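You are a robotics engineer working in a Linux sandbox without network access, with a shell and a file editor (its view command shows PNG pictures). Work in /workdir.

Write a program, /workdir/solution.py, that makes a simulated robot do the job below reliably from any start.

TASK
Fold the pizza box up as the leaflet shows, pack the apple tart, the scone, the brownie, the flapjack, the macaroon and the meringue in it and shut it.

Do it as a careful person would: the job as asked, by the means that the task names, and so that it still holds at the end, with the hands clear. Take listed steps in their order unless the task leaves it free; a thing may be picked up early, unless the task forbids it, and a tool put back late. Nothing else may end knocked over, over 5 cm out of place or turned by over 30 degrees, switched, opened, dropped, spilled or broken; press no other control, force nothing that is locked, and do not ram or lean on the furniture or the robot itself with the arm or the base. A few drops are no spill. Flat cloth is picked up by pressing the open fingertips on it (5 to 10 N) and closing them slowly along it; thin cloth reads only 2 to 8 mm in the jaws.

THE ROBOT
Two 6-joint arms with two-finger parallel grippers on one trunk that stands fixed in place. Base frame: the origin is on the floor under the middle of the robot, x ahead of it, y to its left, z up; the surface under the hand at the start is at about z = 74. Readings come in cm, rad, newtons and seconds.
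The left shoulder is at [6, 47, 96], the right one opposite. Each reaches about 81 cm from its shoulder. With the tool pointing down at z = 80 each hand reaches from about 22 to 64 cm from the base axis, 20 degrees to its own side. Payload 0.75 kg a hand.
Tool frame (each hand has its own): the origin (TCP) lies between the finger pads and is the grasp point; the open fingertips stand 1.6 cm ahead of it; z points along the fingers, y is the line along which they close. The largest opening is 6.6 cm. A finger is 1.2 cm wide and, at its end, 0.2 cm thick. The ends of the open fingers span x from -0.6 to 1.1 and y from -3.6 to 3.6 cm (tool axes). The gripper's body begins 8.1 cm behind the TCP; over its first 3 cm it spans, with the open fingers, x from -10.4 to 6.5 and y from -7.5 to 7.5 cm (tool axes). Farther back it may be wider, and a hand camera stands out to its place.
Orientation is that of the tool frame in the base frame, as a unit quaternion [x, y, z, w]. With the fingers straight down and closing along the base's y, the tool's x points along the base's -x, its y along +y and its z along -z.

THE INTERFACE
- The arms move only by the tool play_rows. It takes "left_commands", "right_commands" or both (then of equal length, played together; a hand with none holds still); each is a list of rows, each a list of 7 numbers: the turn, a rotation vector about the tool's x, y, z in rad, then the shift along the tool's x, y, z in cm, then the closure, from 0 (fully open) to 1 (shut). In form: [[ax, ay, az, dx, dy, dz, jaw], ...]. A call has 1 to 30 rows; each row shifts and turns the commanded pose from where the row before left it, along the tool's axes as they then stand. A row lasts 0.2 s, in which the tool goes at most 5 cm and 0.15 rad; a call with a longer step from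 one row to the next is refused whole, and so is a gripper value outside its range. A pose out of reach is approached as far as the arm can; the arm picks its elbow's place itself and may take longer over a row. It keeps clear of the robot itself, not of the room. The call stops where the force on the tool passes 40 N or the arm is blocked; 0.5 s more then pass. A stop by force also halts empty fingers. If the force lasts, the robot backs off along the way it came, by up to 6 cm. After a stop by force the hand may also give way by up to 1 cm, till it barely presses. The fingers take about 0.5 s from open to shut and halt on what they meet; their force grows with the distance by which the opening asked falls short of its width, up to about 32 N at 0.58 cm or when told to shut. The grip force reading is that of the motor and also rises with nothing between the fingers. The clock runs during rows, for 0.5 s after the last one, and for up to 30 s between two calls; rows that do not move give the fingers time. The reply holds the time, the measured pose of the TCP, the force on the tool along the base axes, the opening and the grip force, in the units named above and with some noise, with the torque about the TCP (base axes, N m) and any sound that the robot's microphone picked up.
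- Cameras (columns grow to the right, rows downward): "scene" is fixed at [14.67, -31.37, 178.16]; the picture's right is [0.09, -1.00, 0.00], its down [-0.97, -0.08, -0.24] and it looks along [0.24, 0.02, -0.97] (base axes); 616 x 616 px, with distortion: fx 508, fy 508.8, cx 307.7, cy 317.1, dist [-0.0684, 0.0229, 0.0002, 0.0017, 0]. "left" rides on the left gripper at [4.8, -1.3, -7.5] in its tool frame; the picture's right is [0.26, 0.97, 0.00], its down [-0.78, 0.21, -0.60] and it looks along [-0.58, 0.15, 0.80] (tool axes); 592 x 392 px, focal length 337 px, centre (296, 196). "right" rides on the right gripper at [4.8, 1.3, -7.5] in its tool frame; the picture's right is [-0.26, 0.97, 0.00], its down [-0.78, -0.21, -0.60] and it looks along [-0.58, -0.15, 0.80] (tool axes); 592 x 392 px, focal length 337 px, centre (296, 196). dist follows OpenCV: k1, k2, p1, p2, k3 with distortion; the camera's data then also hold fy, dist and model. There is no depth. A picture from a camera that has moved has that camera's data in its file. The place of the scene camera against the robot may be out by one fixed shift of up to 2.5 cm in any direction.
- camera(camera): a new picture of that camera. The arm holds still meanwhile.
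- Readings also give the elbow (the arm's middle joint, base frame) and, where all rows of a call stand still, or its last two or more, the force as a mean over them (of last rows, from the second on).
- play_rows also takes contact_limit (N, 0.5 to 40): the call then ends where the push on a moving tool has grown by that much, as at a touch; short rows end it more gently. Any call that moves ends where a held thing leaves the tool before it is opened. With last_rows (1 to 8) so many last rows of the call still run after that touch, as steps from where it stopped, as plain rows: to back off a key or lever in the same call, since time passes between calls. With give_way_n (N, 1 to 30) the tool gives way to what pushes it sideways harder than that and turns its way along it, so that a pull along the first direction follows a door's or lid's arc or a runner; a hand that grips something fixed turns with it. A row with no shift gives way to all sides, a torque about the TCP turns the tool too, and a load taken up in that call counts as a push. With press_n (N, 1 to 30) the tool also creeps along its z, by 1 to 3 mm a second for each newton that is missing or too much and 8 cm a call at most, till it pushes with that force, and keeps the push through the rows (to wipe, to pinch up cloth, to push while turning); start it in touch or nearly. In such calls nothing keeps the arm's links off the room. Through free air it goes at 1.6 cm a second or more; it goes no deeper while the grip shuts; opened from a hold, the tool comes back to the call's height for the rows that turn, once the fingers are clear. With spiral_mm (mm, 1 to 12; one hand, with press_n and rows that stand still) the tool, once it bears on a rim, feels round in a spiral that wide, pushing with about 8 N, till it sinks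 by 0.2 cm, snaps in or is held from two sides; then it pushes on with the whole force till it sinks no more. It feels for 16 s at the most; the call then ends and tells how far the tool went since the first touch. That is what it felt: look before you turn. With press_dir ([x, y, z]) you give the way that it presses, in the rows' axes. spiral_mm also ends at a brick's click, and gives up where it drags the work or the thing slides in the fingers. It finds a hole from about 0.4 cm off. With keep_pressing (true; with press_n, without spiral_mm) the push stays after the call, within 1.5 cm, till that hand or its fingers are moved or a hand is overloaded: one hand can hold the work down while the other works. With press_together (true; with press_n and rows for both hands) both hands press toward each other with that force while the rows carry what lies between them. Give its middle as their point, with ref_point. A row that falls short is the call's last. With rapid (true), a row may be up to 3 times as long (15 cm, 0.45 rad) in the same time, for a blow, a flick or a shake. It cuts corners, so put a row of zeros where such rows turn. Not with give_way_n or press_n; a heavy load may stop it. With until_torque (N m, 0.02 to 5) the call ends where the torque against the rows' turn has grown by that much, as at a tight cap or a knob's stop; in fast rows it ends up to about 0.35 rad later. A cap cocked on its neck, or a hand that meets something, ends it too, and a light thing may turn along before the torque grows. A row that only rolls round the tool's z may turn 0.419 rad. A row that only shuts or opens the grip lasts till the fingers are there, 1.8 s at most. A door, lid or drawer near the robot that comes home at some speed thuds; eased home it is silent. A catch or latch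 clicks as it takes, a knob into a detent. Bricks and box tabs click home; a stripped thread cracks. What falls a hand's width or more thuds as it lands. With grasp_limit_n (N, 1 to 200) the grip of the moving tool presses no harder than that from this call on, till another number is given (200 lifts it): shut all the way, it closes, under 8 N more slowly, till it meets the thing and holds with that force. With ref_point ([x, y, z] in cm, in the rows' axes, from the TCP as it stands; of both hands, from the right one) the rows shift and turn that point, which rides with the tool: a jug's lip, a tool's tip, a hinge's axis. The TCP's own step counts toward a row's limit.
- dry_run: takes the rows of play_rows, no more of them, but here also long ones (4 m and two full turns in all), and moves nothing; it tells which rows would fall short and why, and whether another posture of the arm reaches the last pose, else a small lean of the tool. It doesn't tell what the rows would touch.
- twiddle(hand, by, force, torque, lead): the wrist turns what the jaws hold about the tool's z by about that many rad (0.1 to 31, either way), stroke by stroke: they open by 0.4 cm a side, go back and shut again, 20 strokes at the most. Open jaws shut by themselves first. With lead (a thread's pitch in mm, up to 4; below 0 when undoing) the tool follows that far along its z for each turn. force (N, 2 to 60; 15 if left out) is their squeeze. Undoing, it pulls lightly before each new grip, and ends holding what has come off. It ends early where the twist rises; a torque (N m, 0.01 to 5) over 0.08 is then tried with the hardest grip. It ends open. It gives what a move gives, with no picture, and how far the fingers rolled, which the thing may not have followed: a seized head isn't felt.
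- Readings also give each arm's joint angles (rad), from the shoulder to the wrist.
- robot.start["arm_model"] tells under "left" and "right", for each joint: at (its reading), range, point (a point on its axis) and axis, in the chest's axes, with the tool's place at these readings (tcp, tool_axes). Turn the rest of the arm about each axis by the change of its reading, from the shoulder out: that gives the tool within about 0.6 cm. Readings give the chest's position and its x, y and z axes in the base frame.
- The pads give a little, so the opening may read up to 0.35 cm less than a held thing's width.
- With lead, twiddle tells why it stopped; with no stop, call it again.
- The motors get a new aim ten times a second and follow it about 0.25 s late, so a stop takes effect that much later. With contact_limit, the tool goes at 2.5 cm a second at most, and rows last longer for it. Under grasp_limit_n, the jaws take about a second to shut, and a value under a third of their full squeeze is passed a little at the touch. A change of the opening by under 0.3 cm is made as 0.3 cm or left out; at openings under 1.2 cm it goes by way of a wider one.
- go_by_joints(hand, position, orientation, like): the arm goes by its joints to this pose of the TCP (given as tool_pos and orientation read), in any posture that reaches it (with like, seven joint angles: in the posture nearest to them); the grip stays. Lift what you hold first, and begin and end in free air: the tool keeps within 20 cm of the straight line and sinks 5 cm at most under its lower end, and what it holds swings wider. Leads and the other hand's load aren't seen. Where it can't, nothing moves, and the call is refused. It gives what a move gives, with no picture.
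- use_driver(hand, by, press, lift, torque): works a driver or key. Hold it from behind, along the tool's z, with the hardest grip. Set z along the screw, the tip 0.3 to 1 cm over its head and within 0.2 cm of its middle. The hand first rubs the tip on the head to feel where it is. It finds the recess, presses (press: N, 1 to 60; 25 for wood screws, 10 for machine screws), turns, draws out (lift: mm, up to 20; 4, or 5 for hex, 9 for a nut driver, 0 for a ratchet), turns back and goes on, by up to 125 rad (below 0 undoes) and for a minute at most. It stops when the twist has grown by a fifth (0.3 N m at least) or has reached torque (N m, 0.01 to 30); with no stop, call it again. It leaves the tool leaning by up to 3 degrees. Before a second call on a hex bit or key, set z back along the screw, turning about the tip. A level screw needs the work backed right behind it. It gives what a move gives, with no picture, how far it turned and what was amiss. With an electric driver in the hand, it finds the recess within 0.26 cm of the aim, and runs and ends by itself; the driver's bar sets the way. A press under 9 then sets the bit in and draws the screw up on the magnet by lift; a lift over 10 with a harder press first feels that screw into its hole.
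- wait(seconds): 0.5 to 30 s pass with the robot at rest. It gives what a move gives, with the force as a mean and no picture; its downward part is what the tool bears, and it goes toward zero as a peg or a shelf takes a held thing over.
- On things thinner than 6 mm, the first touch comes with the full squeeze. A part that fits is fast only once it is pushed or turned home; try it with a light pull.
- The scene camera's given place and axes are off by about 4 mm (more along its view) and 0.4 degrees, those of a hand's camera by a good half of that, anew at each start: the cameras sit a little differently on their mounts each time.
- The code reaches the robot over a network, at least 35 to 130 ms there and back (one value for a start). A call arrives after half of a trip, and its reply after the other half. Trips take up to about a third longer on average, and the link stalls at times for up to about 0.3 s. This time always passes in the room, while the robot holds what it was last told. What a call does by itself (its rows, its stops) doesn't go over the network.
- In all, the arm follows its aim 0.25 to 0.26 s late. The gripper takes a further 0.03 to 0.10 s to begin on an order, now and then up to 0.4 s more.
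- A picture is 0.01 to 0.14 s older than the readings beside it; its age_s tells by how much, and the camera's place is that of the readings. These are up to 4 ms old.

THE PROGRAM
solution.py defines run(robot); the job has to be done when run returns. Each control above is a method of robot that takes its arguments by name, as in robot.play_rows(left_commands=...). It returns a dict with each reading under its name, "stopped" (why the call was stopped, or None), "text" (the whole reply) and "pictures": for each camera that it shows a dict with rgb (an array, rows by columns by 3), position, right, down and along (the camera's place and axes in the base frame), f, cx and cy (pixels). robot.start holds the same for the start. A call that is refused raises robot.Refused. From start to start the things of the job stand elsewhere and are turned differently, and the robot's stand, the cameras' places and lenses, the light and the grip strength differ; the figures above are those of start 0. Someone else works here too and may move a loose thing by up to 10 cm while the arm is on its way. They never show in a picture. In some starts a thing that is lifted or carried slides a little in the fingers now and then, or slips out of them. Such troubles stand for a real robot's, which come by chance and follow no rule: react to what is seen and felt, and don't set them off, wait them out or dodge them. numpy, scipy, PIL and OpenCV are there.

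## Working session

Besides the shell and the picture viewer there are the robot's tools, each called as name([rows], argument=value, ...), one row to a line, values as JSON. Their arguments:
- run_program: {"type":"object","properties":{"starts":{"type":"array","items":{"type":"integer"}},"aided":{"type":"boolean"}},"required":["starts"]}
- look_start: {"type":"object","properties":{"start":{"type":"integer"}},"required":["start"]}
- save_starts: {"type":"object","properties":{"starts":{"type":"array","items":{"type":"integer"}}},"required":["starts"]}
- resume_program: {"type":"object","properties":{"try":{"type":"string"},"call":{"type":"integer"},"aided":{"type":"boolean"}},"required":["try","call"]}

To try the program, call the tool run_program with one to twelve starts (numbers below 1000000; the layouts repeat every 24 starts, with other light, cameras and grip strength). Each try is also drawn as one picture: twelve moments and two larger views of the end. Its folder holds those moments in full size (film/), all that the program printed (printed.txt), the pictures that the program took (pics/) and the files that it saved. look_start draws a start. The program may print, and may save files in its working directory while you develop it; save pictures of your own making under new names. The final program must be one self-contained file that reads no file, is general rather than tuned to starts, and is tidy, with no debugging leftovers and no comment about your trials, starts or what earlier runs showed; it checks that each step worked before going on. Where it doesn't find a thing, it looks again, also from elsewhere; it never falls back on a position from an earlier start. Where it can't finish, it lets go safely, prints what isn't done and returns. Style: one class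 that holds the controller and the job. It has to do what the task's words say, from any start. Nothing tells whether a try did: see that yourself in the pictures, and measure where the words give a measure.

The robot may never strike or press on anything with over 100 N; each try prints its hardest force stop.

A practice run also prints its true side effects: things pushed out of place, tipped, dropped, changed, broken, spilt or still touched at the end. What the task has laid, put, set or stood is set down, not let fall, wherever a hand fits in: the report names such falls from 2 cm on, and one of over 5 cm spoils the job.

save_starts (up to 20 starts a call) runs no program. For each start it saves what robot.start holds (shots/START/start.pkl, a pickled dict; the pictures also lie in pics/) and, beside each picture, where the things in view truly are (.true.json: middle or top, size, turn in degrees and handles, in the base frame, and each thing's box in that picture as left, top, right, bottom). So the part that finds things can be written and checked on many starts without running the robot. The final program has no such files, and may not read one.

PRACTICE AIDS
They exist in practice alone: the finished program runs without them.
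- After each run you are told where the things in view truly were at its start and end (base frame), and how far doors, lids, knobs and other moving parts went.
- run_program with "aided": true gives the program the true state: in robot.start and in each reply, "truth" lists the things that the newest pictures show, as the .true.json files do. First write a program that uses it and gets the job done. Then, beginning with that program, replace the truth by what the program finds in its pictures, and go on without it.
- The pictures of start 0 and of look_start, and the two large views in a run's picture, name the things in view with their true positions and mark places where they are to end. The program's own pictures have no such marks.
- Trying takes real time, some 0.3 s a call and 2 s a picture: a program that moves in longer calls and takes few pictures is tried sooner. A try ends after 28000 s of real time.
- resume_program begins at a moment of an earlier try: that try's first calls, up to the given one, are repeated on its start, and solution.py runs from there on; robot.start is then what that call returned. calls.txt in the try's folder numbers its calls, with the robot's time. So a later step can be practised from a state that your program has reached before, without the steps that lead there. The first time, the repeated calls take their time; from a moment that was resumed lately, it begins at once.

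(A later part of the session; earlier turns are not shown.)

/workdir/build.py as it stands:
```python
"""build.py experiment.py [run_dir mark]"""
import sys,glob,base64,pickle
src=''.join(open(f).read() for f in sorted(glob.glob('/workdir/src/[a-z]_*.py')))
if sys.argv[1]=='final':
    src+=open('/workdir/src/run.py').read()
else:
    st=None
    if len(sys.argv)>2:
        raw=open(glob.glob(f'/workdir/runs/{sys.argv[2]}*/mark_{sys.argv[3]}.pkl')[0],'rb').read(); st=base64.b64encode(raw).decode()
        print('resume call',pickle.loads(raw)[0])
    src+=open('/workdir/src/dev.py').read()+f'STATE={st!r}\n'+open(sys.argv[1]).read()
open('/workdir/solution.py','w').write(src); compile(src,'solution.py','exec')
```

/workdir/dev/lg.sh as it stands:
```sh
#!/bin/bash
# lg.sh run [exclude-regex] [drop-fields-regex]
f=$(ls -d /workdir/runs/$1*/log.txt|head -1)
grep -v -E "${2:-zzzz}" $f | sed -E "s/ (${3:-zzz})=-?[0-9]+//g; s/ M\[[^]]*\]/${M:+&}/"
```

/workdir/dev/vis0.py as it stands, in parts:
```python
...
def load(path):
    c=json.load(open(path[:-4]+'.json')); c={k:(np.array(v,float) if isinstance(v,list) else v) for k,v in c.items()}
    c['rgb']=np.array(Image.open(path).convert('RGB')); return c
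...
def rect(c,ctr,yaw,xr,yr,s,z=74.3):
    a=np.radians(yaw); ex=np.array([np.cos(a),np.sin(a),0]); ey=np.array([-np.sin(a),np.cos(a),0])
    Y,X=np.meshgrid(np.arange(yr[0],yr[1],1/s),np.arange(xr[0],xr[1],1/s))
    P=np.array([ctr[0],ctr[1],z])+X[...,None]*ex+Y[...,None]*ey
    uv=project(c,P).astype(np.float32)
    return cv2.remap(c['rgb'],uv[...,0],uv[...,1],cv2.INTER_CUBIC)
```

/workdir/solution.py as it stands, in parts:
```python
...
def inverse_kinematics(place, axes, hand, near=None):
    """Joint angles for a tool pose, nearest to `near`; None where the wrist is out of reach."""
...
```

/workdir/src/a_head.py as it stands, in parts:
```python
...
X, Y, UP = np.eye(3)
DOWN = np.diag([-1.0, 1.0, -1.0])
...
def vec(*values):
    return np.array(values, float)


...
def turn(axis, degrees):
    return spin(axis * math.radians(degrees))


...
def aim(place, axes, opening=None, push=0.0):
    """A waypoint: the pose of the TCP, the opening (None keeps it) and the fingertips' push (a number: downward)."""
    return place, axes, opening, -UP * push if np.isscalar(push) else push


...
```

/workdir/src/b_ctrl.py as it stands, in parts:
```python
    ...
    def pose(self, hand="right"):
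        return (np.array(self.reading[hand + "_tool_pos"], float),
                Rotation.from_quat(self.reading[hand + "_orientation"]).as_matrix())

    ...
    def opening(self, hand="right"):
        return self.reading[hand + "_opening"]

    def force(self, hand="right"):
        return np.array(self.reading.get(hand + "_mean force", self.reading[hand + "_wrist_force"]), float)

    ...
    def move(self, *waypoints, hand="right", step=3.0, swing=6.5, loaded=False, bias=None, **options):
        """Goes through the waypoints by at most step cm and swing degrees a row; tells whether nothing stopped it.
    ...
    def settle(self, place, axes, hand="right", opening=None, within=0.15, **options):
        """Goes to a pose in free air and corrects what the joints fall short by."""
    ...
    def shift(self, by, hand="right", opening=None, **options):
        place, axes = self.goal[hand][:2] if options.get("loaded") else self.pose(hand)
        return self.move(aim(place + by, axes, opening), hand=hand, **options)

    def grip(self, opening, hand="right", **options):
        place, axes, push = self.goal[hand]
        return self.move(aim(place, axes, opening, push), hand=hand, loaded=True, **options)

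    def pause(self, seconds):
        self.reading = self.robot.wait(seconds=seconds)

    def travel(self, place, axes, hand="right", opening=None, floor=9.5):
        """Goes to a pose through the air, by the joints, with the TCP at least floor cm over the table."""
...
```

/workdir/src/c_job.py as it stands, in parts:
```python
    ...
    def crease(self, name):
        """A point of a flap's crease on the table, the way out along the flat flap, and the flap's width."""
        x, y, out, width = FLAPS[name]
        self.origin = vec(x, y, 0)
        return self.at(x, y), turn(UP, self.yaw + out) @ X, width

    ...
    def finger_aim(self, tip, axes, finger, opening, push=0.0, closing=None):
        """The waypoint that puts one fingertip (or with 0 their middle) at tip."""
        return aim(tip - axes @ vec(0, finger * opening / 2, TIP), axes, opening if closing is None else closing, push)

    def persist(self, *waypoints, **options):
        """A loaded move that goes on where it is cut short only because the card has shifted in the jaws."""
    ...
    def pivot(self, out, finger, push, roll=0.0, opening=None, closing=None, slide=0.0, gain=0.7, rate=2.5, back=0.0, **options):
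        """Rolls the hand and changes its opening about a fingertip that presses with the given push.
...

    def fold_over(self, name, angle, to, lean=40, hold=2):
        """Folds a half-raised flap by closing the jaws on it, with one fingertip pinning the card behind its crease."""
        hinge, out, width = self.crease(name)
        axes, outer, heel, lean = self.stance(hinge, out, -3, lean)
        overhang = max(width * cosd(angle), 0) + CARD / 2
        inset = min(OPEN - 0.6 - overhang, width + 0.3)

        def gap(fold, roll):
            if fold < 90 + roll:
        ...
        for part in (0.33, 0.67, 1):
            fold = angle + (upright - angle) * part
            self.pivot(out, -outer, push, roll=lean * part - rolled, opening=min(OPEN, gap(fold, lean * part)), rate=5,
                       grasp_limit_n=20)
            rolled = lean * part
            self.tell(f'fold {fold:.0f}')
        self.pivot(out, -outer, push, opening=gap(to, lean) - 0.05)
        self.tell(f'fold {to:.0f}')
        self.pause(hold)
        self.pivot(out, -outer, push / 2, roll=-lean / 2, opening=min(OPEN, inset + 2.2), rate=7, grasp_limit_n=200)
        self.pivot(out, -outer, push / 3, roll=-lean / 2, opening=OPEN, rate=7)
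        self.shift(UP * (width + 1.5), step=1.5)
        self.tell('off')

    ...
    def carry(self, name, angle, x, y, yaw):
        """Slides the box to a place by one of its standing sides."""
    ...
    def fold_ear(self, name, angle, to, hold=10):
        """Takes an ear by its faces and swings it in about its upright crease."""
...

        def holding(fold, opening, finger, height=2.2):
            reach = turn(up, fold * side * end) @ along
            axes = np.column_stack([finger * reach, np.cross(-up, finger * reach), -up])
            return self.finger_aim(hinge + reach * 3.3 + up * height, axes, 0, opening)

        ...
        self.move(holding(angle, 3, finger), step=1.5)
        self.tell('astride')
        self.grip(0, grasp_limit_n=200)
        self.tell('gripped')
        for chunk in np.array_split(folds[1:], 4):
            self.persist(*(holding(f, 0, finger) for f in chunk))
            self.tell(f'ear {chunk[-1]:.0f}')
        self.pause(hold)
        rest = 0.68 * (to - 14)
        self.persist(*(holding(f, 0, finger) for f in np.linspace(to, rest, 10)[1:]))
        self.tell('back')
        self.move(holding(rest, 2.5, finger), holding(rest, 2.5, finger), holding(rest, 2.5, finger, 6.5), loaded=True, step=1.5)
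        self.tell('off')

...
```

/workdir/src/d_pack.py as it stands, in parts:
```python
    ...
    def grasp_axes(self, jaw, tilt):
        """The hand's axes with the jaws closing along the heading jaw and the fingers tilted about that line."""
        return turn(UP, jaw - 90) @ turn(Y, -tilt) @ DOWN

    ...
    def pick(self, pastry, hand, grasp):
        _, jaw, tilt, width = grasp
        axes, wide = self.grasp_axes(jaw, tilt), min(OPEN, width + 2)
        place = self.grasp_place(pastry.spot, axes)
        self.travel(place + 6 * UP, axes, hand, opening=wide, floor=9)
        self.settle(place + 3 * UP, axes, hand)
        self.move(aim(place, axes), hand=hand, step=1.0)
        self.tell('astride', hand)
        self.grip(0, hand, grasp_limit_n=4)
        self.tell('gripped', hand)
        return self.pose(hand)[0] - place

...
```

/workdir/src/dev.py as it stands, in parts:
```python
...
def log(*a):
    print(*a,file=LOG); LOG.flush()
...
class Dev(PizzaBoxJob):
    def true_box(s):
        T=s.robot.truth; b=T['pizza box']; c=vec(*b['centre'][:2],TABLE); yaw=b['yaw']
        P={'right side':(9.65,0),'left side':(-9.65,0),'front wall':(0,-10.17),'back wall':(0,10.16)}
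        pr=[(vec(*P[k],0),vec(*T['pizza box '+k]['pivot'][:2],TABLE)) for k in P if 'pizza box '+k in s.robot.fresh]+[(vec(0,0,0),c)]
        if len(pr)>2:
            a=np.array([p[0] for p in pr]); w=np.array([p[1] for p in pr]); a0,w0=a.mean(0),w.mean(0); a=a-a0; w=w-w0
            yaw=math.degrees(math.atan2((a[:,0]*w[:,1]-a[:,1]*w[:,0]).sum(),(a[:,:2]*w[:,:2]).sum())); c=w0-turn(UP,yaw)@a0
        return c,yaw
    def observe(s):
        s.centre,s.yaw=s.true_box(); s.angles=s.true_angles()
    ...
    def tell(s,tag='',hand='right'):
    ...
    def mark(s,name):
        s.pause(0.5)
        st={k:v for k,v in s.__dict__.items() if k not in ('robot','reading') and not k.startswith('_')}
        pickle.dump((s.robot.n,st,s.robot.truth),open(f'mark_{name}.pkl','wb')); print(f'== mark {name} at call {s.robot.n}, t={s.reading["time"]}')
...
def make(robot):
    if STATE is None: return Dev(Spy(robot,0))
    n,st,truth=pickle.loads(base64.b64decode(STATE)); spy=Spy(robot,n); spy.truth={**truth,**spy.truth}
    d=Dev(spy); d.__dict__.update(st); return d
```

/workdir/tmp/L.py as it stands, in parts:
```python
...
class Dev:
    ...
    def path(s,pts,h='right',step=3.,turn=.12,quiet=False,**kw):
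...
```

View /workdir/tmp/a.png

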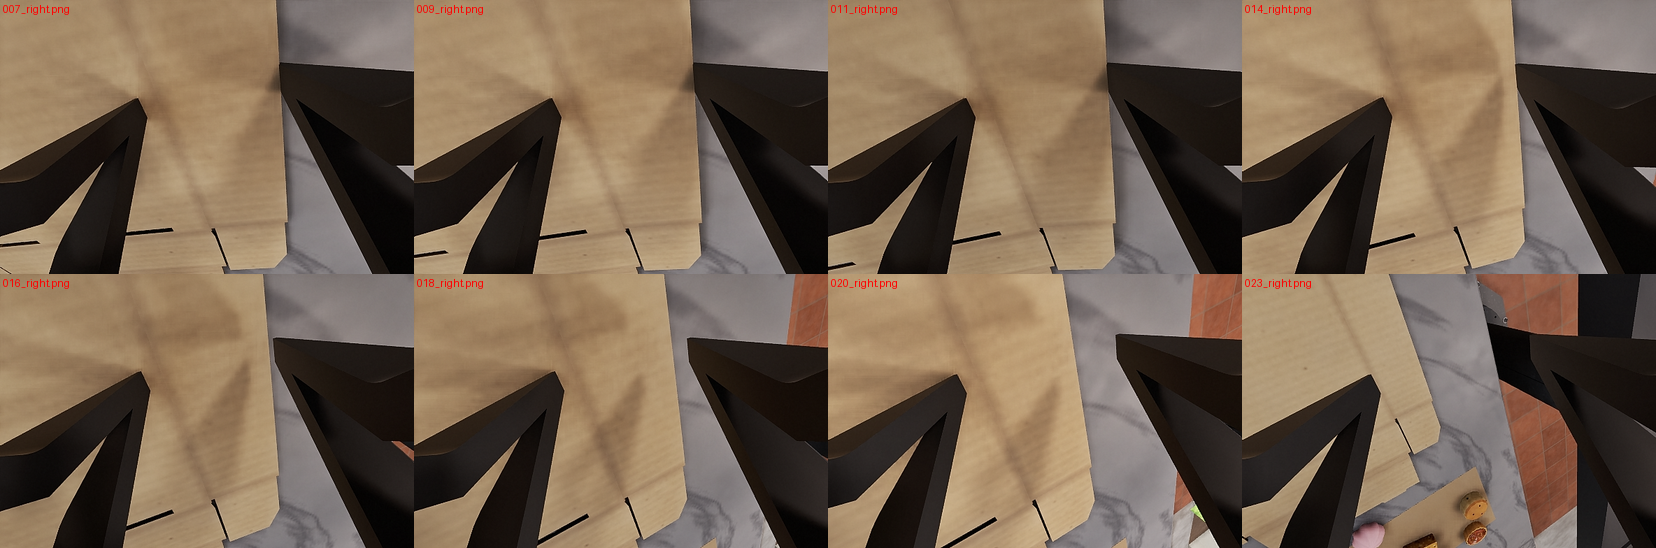

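```bash
cd /workdir; cat > tmp/t.py <<'E'
import sys; sys.path.insert(0,'dev'); from vis0 import *
import glob
def truth(s,cam='scene'):
    T=json.load(open(glob.glob(f'shots/{s}/pics/*{cam}.true.json')[0])); T=T if isinstance(T,list) else T.get('things',T); return {t['name']:t for t in T}
acc=[]
for s in (4,9):
    c=load(glob.glob(f'shots/{s}/pics/*scene.png')[0]); T=truth(s)
    b=T['pizza box']; im=rect(c,b['centre'],b['yaw'],(-17,17),(-24,41),20).copy()
    if s==4: print(b,[v for k,v in T.items() if 'wing' in k or 'ear' in k][:2])
    for y in range(-20,41,5): cv2.line(im,((y+24)*20,0),((y+24)*20,10),(255,0,0),1)
    acc.append(im)
Image.fromarray(np.vstack(acc)).save('tmp/a.png')
E
python3 tmp/t.py
```

```text
{'name': 'pizza box', 'centre': [44.1, -36.4, 74.1], 'size': [19.3, 20.3, 0.3], 'yaw': -171.0, 'tilt': 0, 'foot_top_z': [74.0, 74.3], 'box': [301, 272, 405, 367]} [{'name': 'pizza box right front ear', 'centre': [30.2, -25.7, 74.1], 'handles': [[30.3, -23.4, 74.1]], 'moves': 'turns', 'axis': [0.99, 0.15, 0.0], 'pivot': [30.6, -28.6, 74.1], 'now': -0.0, 'shut_open': [90.0, 0.0]}, {'name': 'pizza box left front ear', 'centre': [54.2, -22.0, 74.1], 'handles': [[52.9, -19.9, 74.1]], 'moves': 'turns', 'axis': [0.99, 0.15, 0.0], 'pivot': [54.7, -24.9, 74.1], 'now': -0.0, 'shut_open': [90.0, 0.0], 'box': [290, 254, 303, 275]}]
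```

View /workdir/tmp/a.png

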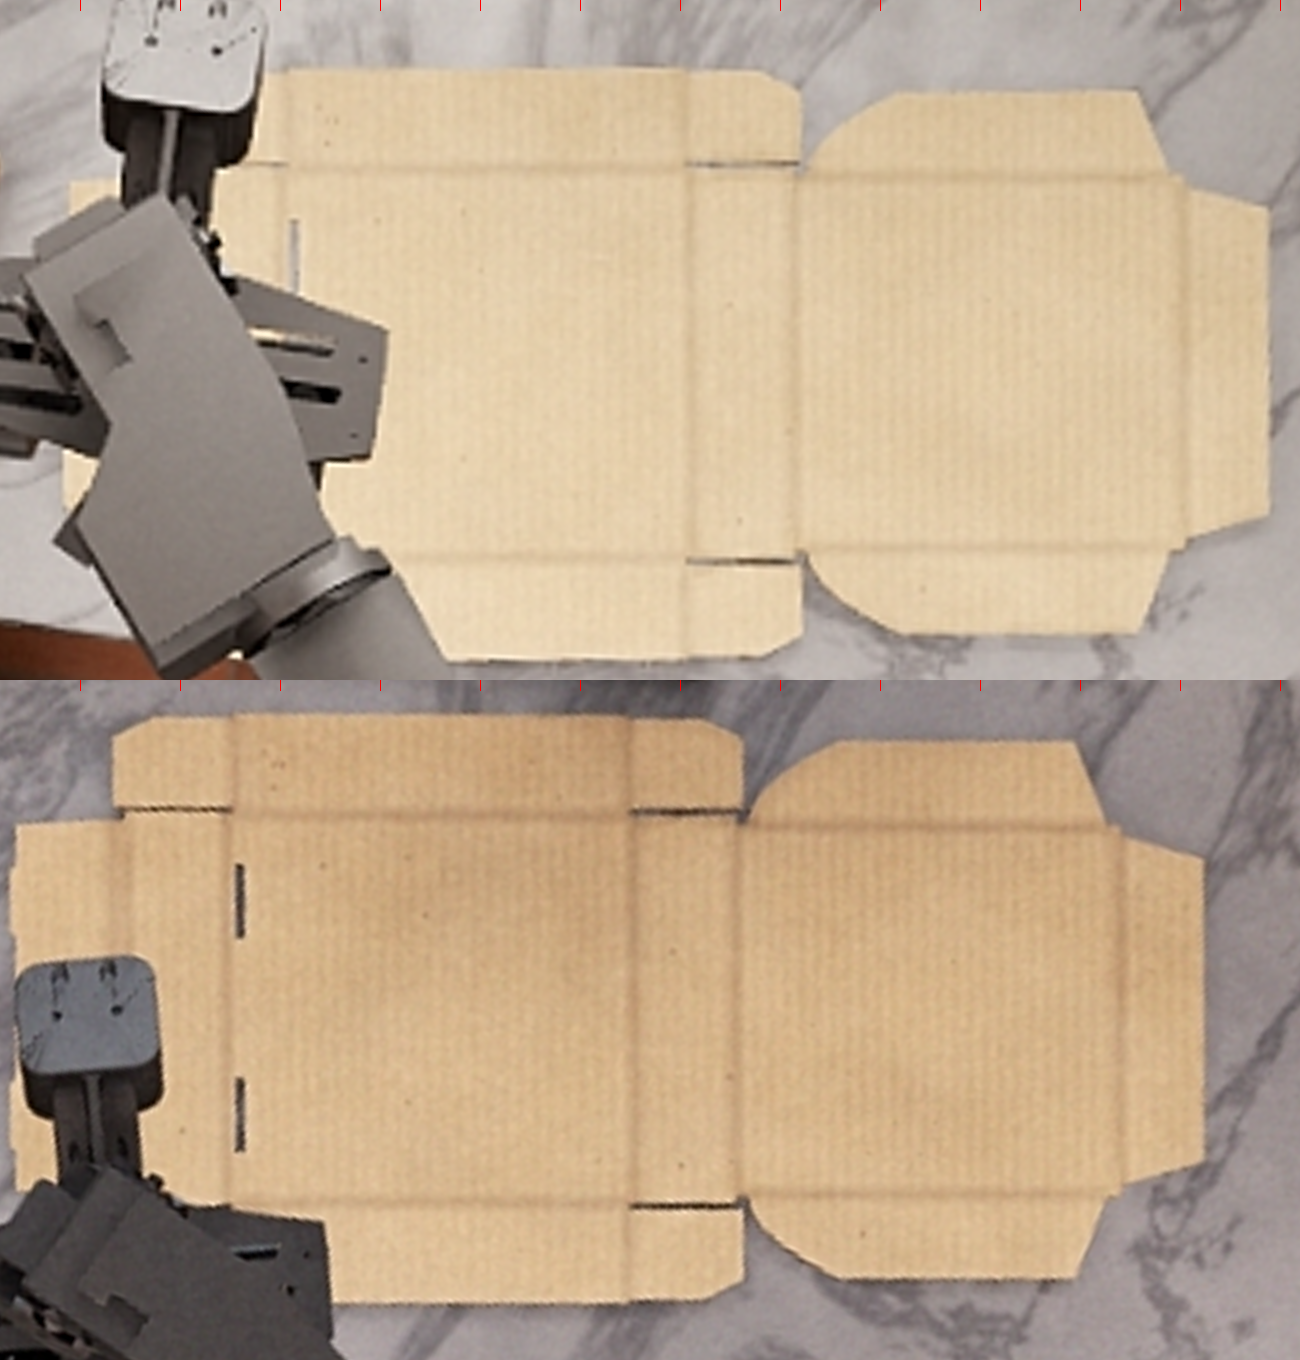

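```bash
cd /workdir; cat > tmp/lid.py <<'E'
def say(d,t,hand='right'):
    d.tell(t,hand); T=d.robot.truth
    if 'pizza box lid' in d.robot.fresh:
        c,yaw=d.true_box(); p=turn(UP,-yaw)@(vec(*T['pizza box lid']['pivot'])-c); log(f"        Bw~{math.degrees(math.atan2(p[2]-0.15,p[1]-10.16)):.0f}")
def hold(d):
    d.observe(); d.origin=vec(9.65,0,0)
    axes=d.grasp_axes(d.yaw+180,40); tip=d.at(9.65,1.5,2.9)
    a=d.finger_aim(tip,axes,0,2.6)
    d.travel(a[0]+4*UP,axes,'left',opening=2.6,floor=11); d.settle(a[0]+3*UP,axes,'left'); d.tell('above','left')
    d.move(aim(*a[:2]),hand='left',step=1.0); d.tell('astride','left'); d.grip(0,'left',grasp_limit_n=200); d.tell('held','left')
    d.move(aim(*d.goal['left'][:2],0,12),hand='left',loaded=True); d.tell('pressed','left')
def let_go(d):
    d.move(aim(*d.goal['left'][:2],0,0),hand='left',loaded=True)
    d.grip(2.6,'left'); d.shift(5*UP,'left'); d.travel(vec(32,35,100),DOWN,'left')
def lift(d):
    d.observe()
    hinge,out,width=d.crease('lid flap')
    axis=np.cross(out,UP); back=d.at(-2,10.16,0.15); d.origin=vec(0,10.16,0)
    ang=d.angles['lid flap']; outer=-1
    def holding(bw,lid,opening,radius=1.8,pull=0,lag=0):
        R=turn(axis,bw+lid); rolled=R@turn(axis,ang-90-lag)
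        axes=np.column_stack([np.cross(UP,outer*out),outer*out,-UP])
        return d.finger_aim(back+turn(axis,bw)@out*5.07+R@(out*19.37)+rolled@UP*radius,rolled@axes,0,opening,R@out*pull)
    d.travel(*holding(0,0,4,5)[:2],opening=4); d.move(holding(0,0,4),step=1.5); d.tell('astride')
    d.grip(0,grasp_limit_n=200); d.tell('gripped')
    def at(t,pull=5): return holding(t*0.85,t*0.15,0,pull=np.interp(t,(10,30),(0,pull)),lag=np.interp(t,(70,100),(0,15)))
    for a in range(0,100,20):
        d.persist(*(at(l) for l in np.linspace(a,a+20,7)[1:])); say(d,f'lift {a+20}')
        if d.robot.truth['pizza box']['tilt']>10: return
    d.pause(2); say(d,'paused')
    d.persist(*(holding(t*0.9,t*0.1,0,lag=np.interp(t,(54,95),(-10,12))) for t in range(96,53,-3))); say(d,'back')
    d.move(holding(48,6,4),holding(48,6,4),holding(48,6,4,7),loaded=True,step=1.5); say(d,'off')
def pushing(d,theta,r=16.5,clear=0.0,push=0.0,back=0.0):
    out=turn(UP,d.yaw)@Y; axis=np.cross(out,UP)
    tip=d.at(0,10.16,0.15)+turn(axis,min(theta,88))@out*5.07+turn(axis,theta)@(out*r-UP*(0.35+clear))+out*back
    axes=turn(axis,-np.interp(theta,(50,110,165),(38,30,0)))@np.column_stack([np.cross(UP,-out),-out,-UP])
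    return d.finger_aim(tip,axes,0,0,push)
E
cat tmp/lid.py > tmp/e.py; cat >> tmp/e.py <<'E'
def run(robot):
    d=make(robot); d.observe()
    d.carry('right side',90,38,-13,200); d.observe(); d.travel(d.at(-2,34,10),turn(UP,20)@DOWN,opening=4); d.mark('middle')
    hold(d)
    if d.opening('left')<0.1: return
    lift(d)
    if d.opening()<1: return
    d.mark('raised'); d.robot.camera(camera='scene'); d.tell('scene'); d.observe()
    a=48
    w=pushing(d,a,r=21.5,clear=2.5); d.move(aim(d.pose()[0]+6*UP,d.pose()[1],0)); d.travel(w[0]+UP*3,w[1],opening=0,floor=30); d.move(pushing(d,a,clear=2.5),step=1.5); say(d,'behind')
    for t in range(int(a),130,21):
        d.move(*(pushing(d,l) for l in np.linspace(t,min(130,t+21),8)[1:]),loaded=True); say(d,f'push {t+21}')
    let_go(d); d.mark('ajar'); say(d,'ajar')
    for t in range(130,180,10):
        d.move(pushing(d,t+5),pushing(d,t+10),loaded=True,step=0.8); say(d,f'push {t+10}')
        if d.force()[2]>12: break
    d.robot.camera(camera='scene'); d.robot.camera(camera='right'); d.mark('down')
    out=turn(UP,d.yaw)@Y
    for k in range(3): d.pivot(out,0,-12*UP-3*out,closing=0); say(d,'press')
    d.pivot(out,0,-2*UP,closing=0)
    d.shift(10*UP); d.pause(2); say(d,'off')
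E
python3 build.py tmp/e.py 066 packed
```

```text
resume call 796
```

resume_program(try="runs/066_start9", call=796, aided=true)

```text
start 9: the program ran to its end; ended at 1423 s after 53 calls; force stops 0; side effects: none; picture: runs/069_start9/film.png
truly, at the start (base frame, cm): pizza box middle [51.5, -33.4, 74.1], turned 176.0 degrees; apple tart middle [40.4, 6.2, 74.9], turned -104.0 degrees; pizza box inside top [51.5, -33.5, 74.3], turned 176.0 degrees; scone middle [38.5, -1.5, 75.2], turned -29.0 degrees; brownie middle [49.2, 6.7, 75.0], turned -88.0 degrees; flapjack middle [49.5, 0.7, 74.9], turned -17.0 degrees; macaroon middle [58.0, 3.3, 75.2], turned -73.0 degrees; meringue middle [53.5, -8.6, 75.2], turned -98.0 degrees; folded green t-shirt middle [45.6, 86.1, 77.0], turned -89.0 degrees; folded blue t-shirt middle [46.1, 86.6, 75.0], turned -91.0 degrees; pizza box right front ear middle [40.2, -19.8, 74.1], turned to -0.0 degrees (shut 90.0, open 0.0); pizza box right side middle [39.4, -32.6, 74.1], turned to 0.0 degrees (shut 90.0, open 0.0); pizza box wall top middle [52.6, -17.9, 74.1], turned to -0.0 degrees (shut 90.0, open 0.0); pizza box inner wall middle [52.7, -15.1, 74.1], turned to 0.0 degrees (shut 90.0, open 0.0); pizza box front wall middle [52.4, -20.7, 74.1], turned to -0.0 degrees (shut 90.0, open 0.0); pizza box right back ear middle [38.6, -45.2, 74.1], turned to 0.0 degrees (shut 90.0, open 0.0)
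truly, at the end (base frame, cm): pizza box middle [38.6, -13.0, 74.1], turned -161.0 degrees; apple tart middle [45.6, -15.9, 75.2], turned -147.0 degrees; pizza box inside top [38.6, -13.2, 74.3], turned -161.0 degrees; scone middle [34.9, -18.7, 75.5], turned -69.0 degrees; brownie middle [37.9, -10.0, 75.3], turned -71.0 degrees; flapjack middle [32.3, -11.6, 75.2], turned -159.0 degrees; macaroon middle [43.3, -8.5, 75.5], turned -128.0 degrees; meringue middle [39.8, -17.6, 75.5], turned -125.0 degrees; pizza box wall top middle [35.3, -3.7, 79.2], turned to 79.6 degrees (shut 90.0, open 0.0); pizza box inner wall middle [35.4, -4.1, 76.8], turned to 99.5 degrees (shut 90.0, open 0.0); pizza box front wall middle [35.2, -3.4, 76.7], turned to 89.5 degrees (shut 90.0, open 0.0); pizza box right side middle [29.4, -16.2, 76.7], turned to 88.6 degrees (shut 90.0, open 0.0); pizza box left side middle [47.7, -9.8, 76.7], turned to 88.6 degrees (shut 90.0, open 0.0); pizza box right back ear middle [35.5, -25.2, 76.7], turned to 77.1 degrees (shut 90.0, open 0.0); pizza box left back ear middle [48.6, -20.5, 76.7], turned to 78.3 degrees (shut 90.0, open 0.0); pizza box back wall middle [42.7, -24.9, 74.8], turned to 15.0 degrees (shut 90.0, open 0.0)
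truly, parts that move: pizza box right front ear turns from 90 (shut) to 0 (open) degrees: -0 at the start, -0 to -0 on the way, -0 at the end; pizza box right side turns from 90 (shut) to 0 (open) degrees: 0 at the start, 0 to 91.1 on the way, 88.6 at the end; pizza box wall top turns from 90 (shut) to 0 (open) degrees: -0 at the start, -0 to 90.5 on the way, 79.6 at the end; pizza box inner wall turns from 90 (shut) to 0 (open) degrees: 0 at the start, 0 to 99.5 on the way, 99.5 at the end; pizza box front wall turns from 90 (shut) to 0 (open) degrees: -0 at the start, -0 to 89.5 on the way, 89.5 at the end; pizza box right back ear turns from 90 (shut) to 0 (open) degrees: 0 at the start, 0 to 77.1 on the way, 77.1 at the end; pizza box left side turns from 90 (shut) to 0 (open) degrees: 89.3 at the start, 88.6 to 89.3 on the way, 88.6 at the end; pizza box left back ear turns from 90 (shut) to 0 (open) degrees: 78.1 at the start, 78 to 81.4 on the way, 78.3 at the end
== mark middle at call 803, t=1348.5
== mark raised at call 822, t=1381.0
== mark ajar at call 835, t=1405.4
== mark down at call 843, t=1414.2
```

```bash
cd /workdir; dev/lg.sh 069 "over:|up:" "Fw|Wt|Iw|Rs|Ls" | cut -c1-190
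```

```text
798 astride: op 2.58/0 F[2 0 1] [-1.1 4. 2.9][1.4 4. 2.9] box 39.1,-38.6,185.1 Rw=93 Lbe=78
799 gripped: op 0.20/32 F[0 0 4] [0. 4. 2.9][0.2 4. 2.9] box 39.0,-38.6,185.1 Rw=93 Lbe=78
800 carried: op 0.17/32 F[-2 -2 0] [0.1 3.9 2.9][0.2 3.9 2.9] box 38.0,-13.0,200.7 Rw=93 Lbe=78
801 off: op 2.58/0 F[0 -1 -3] [-1.2 3.9 7.9][1.4 3.8 7.9] box 38.0,-12.9,200.8 Rw=93 Lbe=78
807 above: op 2.69/0 F[-2 4 2] [1.6 1.5 5.9][-1.1 1.5 5.9] box 38.0,-12.9,200.7 Rw=93 Fl=89 Lw=93
808 astride: op 2.69/0 F[-1 2 1] [1.4 1.9 3.2][-1.3 1.9 3.2] box 38.0,-12.9,200.8 Fl=89 Lw=93
809 held: op 0.20/32 F[-2 5 2] [0.2 1.9 3.2][0. 1.9 3.2] box 38.2,-13.0,200.0 Fl=89 Lw=93
810 pressed: op 0.20/32 F[2 -6 17] [0.3 1.9 3.2][0.1 1.9 3.2] box 38.2,-13.0,200.0 Fl=89 Lw=93
812 astride: op 3.98/0 F[1 -1 2] [-1.8 26.5 1.8][-1.8 22.5 1.8] box 38.2,-13.0,200.0 Rw=93 Fl=89 Lw=93
813 gripped: op 0.20/32 F[-1 0 2] [-1.7 24.4 1.6][-1.7 24.2 1.6] box 38.2,-13.0,200.0 Rw=93 Fl=89 Lw=93
814 lift 20: op 0.17/32 F[1 3 -4] [-1.5 22.4 9.5][-1.5 22.2 9.4] box 38.2,-12.9,200.5 Rw=93 Fl=88 Lid=9 Lw=93
        Bw~13
815 lift 40: op 0.20/32 F[-3 3 -8] [-1.2 17.6 16. ][-1.2 17.5 15.9] box 38.2,-12.9,200.8 z74.3 t1 Rw=93 Fl=85 Lid=28 Lw=93
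        Bw~18
816 lift 60: op 0.22/32 F[-8 -2 -10] [0.1 11.4 21.2][0.1 11.2 21. ] box 38.4,-12.4,203.3 z75.0 t4 Rw=93 Fl=81 Lid=44 Lw=93
        Bw~33
817 lift 80: op 0.22/32 F[-4 -4 -5] [0. 4.3 23.9][-0. 4.2 23.6] box 38.6,-12.0,204.8 z74.9 t4 Rw=93 Fl=79 Lid=40 Lw=93
        Bw~51
  [818] !! right hand out of reach, approached as far as the arm can: row 6 (row 6: joint 5 at its end (1 is at the shoulder); short by 0.7 cm and 0.017 rad)
818 lift 100: op 0.20/32 F[-5 -8 -5] [-0.7 -2.9 24.4][-0.7 -2.9 24.2] box 38.6,-12.0,204.8 z74.6 t2 Rw=93 Fl=73 Lid=27 Bw=71 Lw=93
        Bw~75
819 paused: op 0.20/32 F[-4 -8 -6] [-0.7 -2.9 24.4][-0.7 -3. 24.2] box 38.6,-12.0,204.8 z74.6 t2 Rw=93 Fl=73 Lid=26 Bw=73 Lw=93
        Bw~75
820 back: op 0.20/32 F[3 7 -6] [-0.3 12.3 21.1][-0.3 12.2 20.9] box 38.6,-12.3,202.6 z74.7 t3 Rw=93 Fl=94 Lid=15 Lw=93
        Bw~48
821 off: op 4.06/0 F[-3 -4 -1] [-0.6 10.3 26.5][-0.8 7.9 23.3] box 38.6,-12.4,202.0 Fl=85 Lid=18 Bw=26 Lw=93
        Bw~27
823 scene: op 4.06/0 F[-3 -3 -1] [-0.7 10.3 26.5][-0.8 7.9 23.3] box 38.6,-12.4,202.0 Fl=85 Lid=18 Bw=26 Lw=93
826 behind: op 0.00/25 F[1 -2 2] [-0.1 16.8 13.9][-0.1 16.8 13.9] box 38.6,-12.4,201.8 Rw=93 Fl=130 Lid=23 Lw=93
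        Bw~13
827 push 69: op 0.00/25 F[5 0 0] [-0.1 7.8 19.8][-0.1 7.8 19.8] box 38.6,-12.4,202.0 Rw=93 Fl=90 Lid=18 Bw=14
        Bw~15
828 push 90: op 0.00/25 F[3 1 -1] [-0.1 0.4 21.4][-0.1 0.4 21.4] box 38.6,-12.4,201.9 Lid=18 Bw=14 Lbe=78
        Bw~15
829 push 111: op 0.00/25 F[0 -1 2] [-0. -5.5 20.6][-0. -5.5 20.6] box 38.6,-12.4,201.9 Rw=93 Bw=14 Lbe=78
830 push 132: op 0.00/25 F[-3 -3 0] [0. -10.2 18. ][0. -10.2 18. ] box 38.6,-12.4,201.7 Rw=93 Bw=14 Lbe=78
835 ajar: op 0.00/25 F[0 0 0] [-0.6 -10.9 18.2][-0.6 -10.9 18.2] box 38.6,-13.0,199.3 Bw=15 Lbe=78 Lw=93
836 push 140: op 0.00/25 F[-4 -3 1] [-0.1 -12.8 16.1][-0.1 -12.8 16.1] box 38.6,-13.0,199.3 Lid=18 Bw=15 Lbe=78
        Bw~14
837 push 150: op 0.00/25 F[-2 -3 0] [0. -14.6 13.8][0. -14.6 13.8] box 38.6,-13.0,199.3 Lid=18 Bw=15 Lbe=78
        Bw~14
838 push 160: op 0.00/25 F[-3 -3 0] [0. -15.8 11.2][0. -15.8 11.2] box 38.6,-13.0,199.3 Lid=18 Bw=15 Lbe=78
        Bw~14
839 push 170: op 0.00/24 F[2 0 1] [-0.1 -16.7 8.7][-0.1 -16.7 8.7] box 38.6,-13.0,199.3 Lid=18 Bw=15 Lbe=78
        Bw~14
840 push 180: op 0.00/25 F[0 1 1] [0.1 -17.1 5.7][0.1 -17.1 5.7] box 38.6,-13.0,199.3 Lid=18 Bw=15 Lbe=78
        Bw~14
844 press: op 0.00/25 F[1 0 1] [0.8 -17.4 4.7][0.8 -17.4 4.7] box 38.6,-13.0,199.3 Rbe=77 Bw=15 Lbe=78
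845 press: op 0.00/25 F[1 1 1] [1.4 -17.4 4. ][1.4 -17.4 4. ] box 38.6,-13.0,199.3 Rbe=77 Bw=15 Lbe=78
846 press: op 0.00/25 F[-1 -2 1] [2. -17.5 3.2][2. -17.5 3.2] box 38.6,-13.0,199.3 Rbe=77 Bw=15 Lbe=78
849 off: op 0.00/25 F[0 0 -2] [2.5 -17.3 12.6][2.5 -17.3 12.6] box 38.6,-13.0,199.3 Rbe=77 Bw=15 Lbe=78
```

```bash
cd /workdir; python3 - <<'E'
s=open('/workdir/src/c_job.py').read()
s=s.replace("def fold_over(self, name, angle, to, lean=40, hold=2):","def fold_over(self, name, angle, to, lean=40, hold=2, flat=False):")
s=s.replace('''        self.pause(hold)
        self.pivot(out, -outer, push / 2, roll=-lean / 2''','''        if flat:
            for _ in range(2):
                self.pivot(out, outer, -14 * UP, roll=-lean / 2, rate=5)
                self.tell('flat')
            self.pivot(out, outer, -14 * UP)
            self.pause(hold)
            self.tell('flat')
            self.pivot(out, outer, -4 * UP)
            place, axes = self.pose()
            self.move(aim(place + UP * 1.5 + out * 0.3, axes), aim(place + UP * 3 + out * 1.3, axes), aim(place + UP * 6 + out * 2.5, axes), step=1.0)
            self.tell('off')
            return
        self.pause(hold)
        self.pivot(out, -outer, push / 2, roll=-lean / 2''')
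s=s.replace("def holding(fold, opening, finger, height=2.2):","def holding(fold, opening, finger, height=2.6):").replace("reach * 3.3 + up * height","reach * 4.7 + up * height")
s=s.replace("rest = 0.68 * (to - 14)","rest = 0.62 * (to - 14)")
open('/workdir/src/c_job.py','w').write(s)
s=open('/workdir/src/d_pack.py').read()
s=s.replace("grasp_limit_n=4","grasp_limit_n=3")
open('/workdir/src/d_pack.py','w').write(s)
s=open('/workdir/runs/066_start9/solution.py').read()
s=s[s.index("NAMES=("):s.index("def lift(d)")]
open('/workdir/tmp/pack.py','w').write(s)
s=open('/workdir/tmp/lid.py').read()
s=s.replace("d.move(aim(*d.goal['left'][:2],0,12)","d.move(aim(*d.goal['left'][:2],0,5)").replace("tip=d.at(9.65,1.5,2.9)","tip=d.at(9.65,0.5,2.9)")
s=s.replace("def at(t,pull=5): return holding(t*0.85,t*0.15,0,pull=np.interp(t,(10,30),(0,pull)),lag=np.interp(t,(70,100),(0,15)))","def at(t,pull=1.5): return holding(t*0.9,t*0.1,0,pull=np.interp(t,(10,30),(0,pull)),lag=np.interp(t,(0,20,70,100),(0,8,12,24)))")
s=s.replace("lag=np.interp(t,(54,95),(-10,12))) for t in range(96,53,-3)","lag=np.interp(t,(45,55,96),(0,-15,20))) for t in range(96,44,-3)")
s=s.replace("d.move(holding(48,6,4),holding(48,6,4),holding(48,6,4,7),loaded=True,step=1.5)","d.move(holding(40,5,3),holding(40,5,3),holding(40,5,3,7),loaded=True,step=1.5)")
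s=s.replace("np.interp(theta,(50,110,165),(38,30,0))","np.interp(theta,(30,60,110,165),(50,42,30,0))")
open('/workdir/tmp/lid.py','w').write(s)
E
cat tmp/pack.py tmp/lid.py > tmp/e.py; cat >> tmp/e.py <<'E'
def run(robot):
    d=make(robot); d.observe()
    for n in ('right back ear','left back ear'):
        d.observe(); log('--',n); d.fold_ear(n,77,160,hold=3)
    d.observe(); d.fold_over('lid flap',89,160,45,flat=True); d.mark('ready')
    d.origin=None; d.travel(vec(32,35,100),DOWN,'left')
    pack(d); d.observe()
    d.carry('right side',90,38,-14,203); d.observe(); d.travel(d.at(-2,34,10),turn(UP,20)@DOWN,opening=4); d.mark('middle')
    hold(d)
    if d.opening('left')<0.1: return
    lift(d)
    if d.opening()<1: return
    d.mark('raised'); d.robot.camera(camera='scene'); d.tell('scene'); d.observe()
    for t in (28,45,60): log(t,inverse_kinematics(*pushing(d,t)[:2],'right'))
E
python3 build.py tmp/e.py 064 flap
```

```text
resume call 693
```

resume_program(try="runs/064_start9", call=693, aided=true)

```text
start 9: the program ran to its end; ended at 1454 s after 166 calls; force stops 0; side effects: bake box right side is still touched; picture: runs/070_start9/film.png
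truly, at the start (base frame, cm): pizza box middle [51.5, -33.4, 74.1], turned 176.0 degrees; apple tart middle [40.4, 6.2, 74.9], turned -104.0 degrees; pizza box inside top [51.5, -33.5, 74.3], turned 176.0 degrees; scone middle [38.5, -1.5, 75.2], turned -29.0 degrees; brownie middle [49.2, 6.7, 75.0], turned -88.0 degrees; flapjack middle [49.5, 0.7, 74.9], turned -17.0 degrees; macaroon middle [58.0, 3.3, 75.2], turned -73.0 degrees; meringue middle [53.5, -8.6, 75.2], turned -98.0 degrees; folded green t-shirt middle [45.6, 86.1, 77.0], turned -89.0 degrees; folded blue t-shirt middle [46.1, 86.6, 75.0], turned -91.0 degrees; pizza box right front ear middle [40.2, -19.8, 74.1], turned to -0.0 degrees (shut 90.0, open 0.0); pizza box right side middle [39.4, -32.6, 74.1], turned to 0.0 degrees (shut 90.0, open 0.0); pizza box wall top middle [52.6, -17.9, 74.1], turned to -0.0 degrees (shut 90.0, open 0.0); pizza box inner wall middle [52.7, -15.1, 74.1], turned to 0.0 degrees (shut 90.0, open 0.0); pizza box front wall middle [52.4, -20.7, 74.1], turned to -0.0 degrees (shut 90.0, open 0.0); pizza box right back ear middle [38.6, -45.2, 74.1], turned to 0.0 degrees (shut 90.0, open 0.0)
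truly, at the end (base frame, cm): pizza box middle [38.6, -13.9, 74.1], turned -157.0 degrees; apple tart middle [45.2, -15.8, 75.2], turned -142.0 degrees; pizza box inside top [38.7, -14.1, 74.3], turned -157.0 degrees; scone middle [35.4, -20.1, 75.5], turned -66.0 degrees; brownie middle [36.8, -11.2, 75.3], turned -65.0 degrees; flapjack middle [32.5, -13.0, 75.2], turned -155.0 degrees; macaroon middle [42.5, -8.8, 75.6], turned -121.0 degrees; meringue middle [40.3, -17.7, 75.5], turned -121.0 degrees; pizza box right side middle [29.7, -17.7, 76.7], turned to 88.7 degrees (shut 90.0, open 0.0); pizza box lid flap middle [49.5, -39.6, 89.6], turned to 100.4 degrees (shut 90.0, open 0.0); pizza box right back ear middle [36.1, -25.9, 76.7], turned to 84.9 degrees (shut 90.0, open 0.0); pizza box inner wall middle [34.9, -5.2, 76.8], turned to 99.4 degrees (shut 90.0, open 0.0); pizza box wall top middle [34.8, -4.8, 79.2], turned to 79.7 degrees (shut 90.0, open 0.0); pizza box front wall middle [34.6, -4.5, 76.7], turned to 89.5 degrees (shut 90.0, open 0.0); pizza box left lid wing middle [55.2, -29.9, 83.7], turned to 93.3 degrees (shut 90.0, open 0.0); pizza box lid middle [47.3, -34.4, 82.0], turned to 23.0 degrees (shut 90.0, open 0.0)
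truly, parts that move: pizza box right front ear turns from 90 (shut) to 0 (open) degrees: -0 at the start, -0 to -0 on the way, -0 at the end; pizza box right side turns from 90 (shut) to 0 (open) degrees: 0 at the start, 0 to 91.5 on the way, 88.7 at the end; pizza box wall top turns from 90 (shut) to 0 (open) degrees: -0 at the start, -0 to 90.5 on the way, 79.7 at the end; pizza box inner wall turns from 90 (shut) to 0 (open) degrees: 0 at the start, 0 to 99.4 on the way, 99.4 at the end; pizza box front wall turns from 90 (shut) to 0 (open) degrees: -0 at the start, -0 to 89.5 on the way, 89.5 at the end; pizza box right back ear turns from 90 (shut) to 0 (open) degrees: 0 at the start, 0 to 148.6 on the way, 84.9 at the end; pizza box lid flap turns from 90 (shut) to 0 (open) degrees: 89.1 at the start, 67.8 to 172 on the way, 100.4 at the end; pizza box lid turns from 90 (shut) to 0 (open) degrees: 0 at the start, -0.2 to 75.5 on the way, 23 at the end
   finger -1 -0.1339241862935312 0.6642797712630095
   finger 1 0.73847965645099 -0.6357044436759671
== mark ready at call 730, t=1210.8
== mark middle at call 839, t=1419.6
== mark raised at call 858, t=1453.8
```

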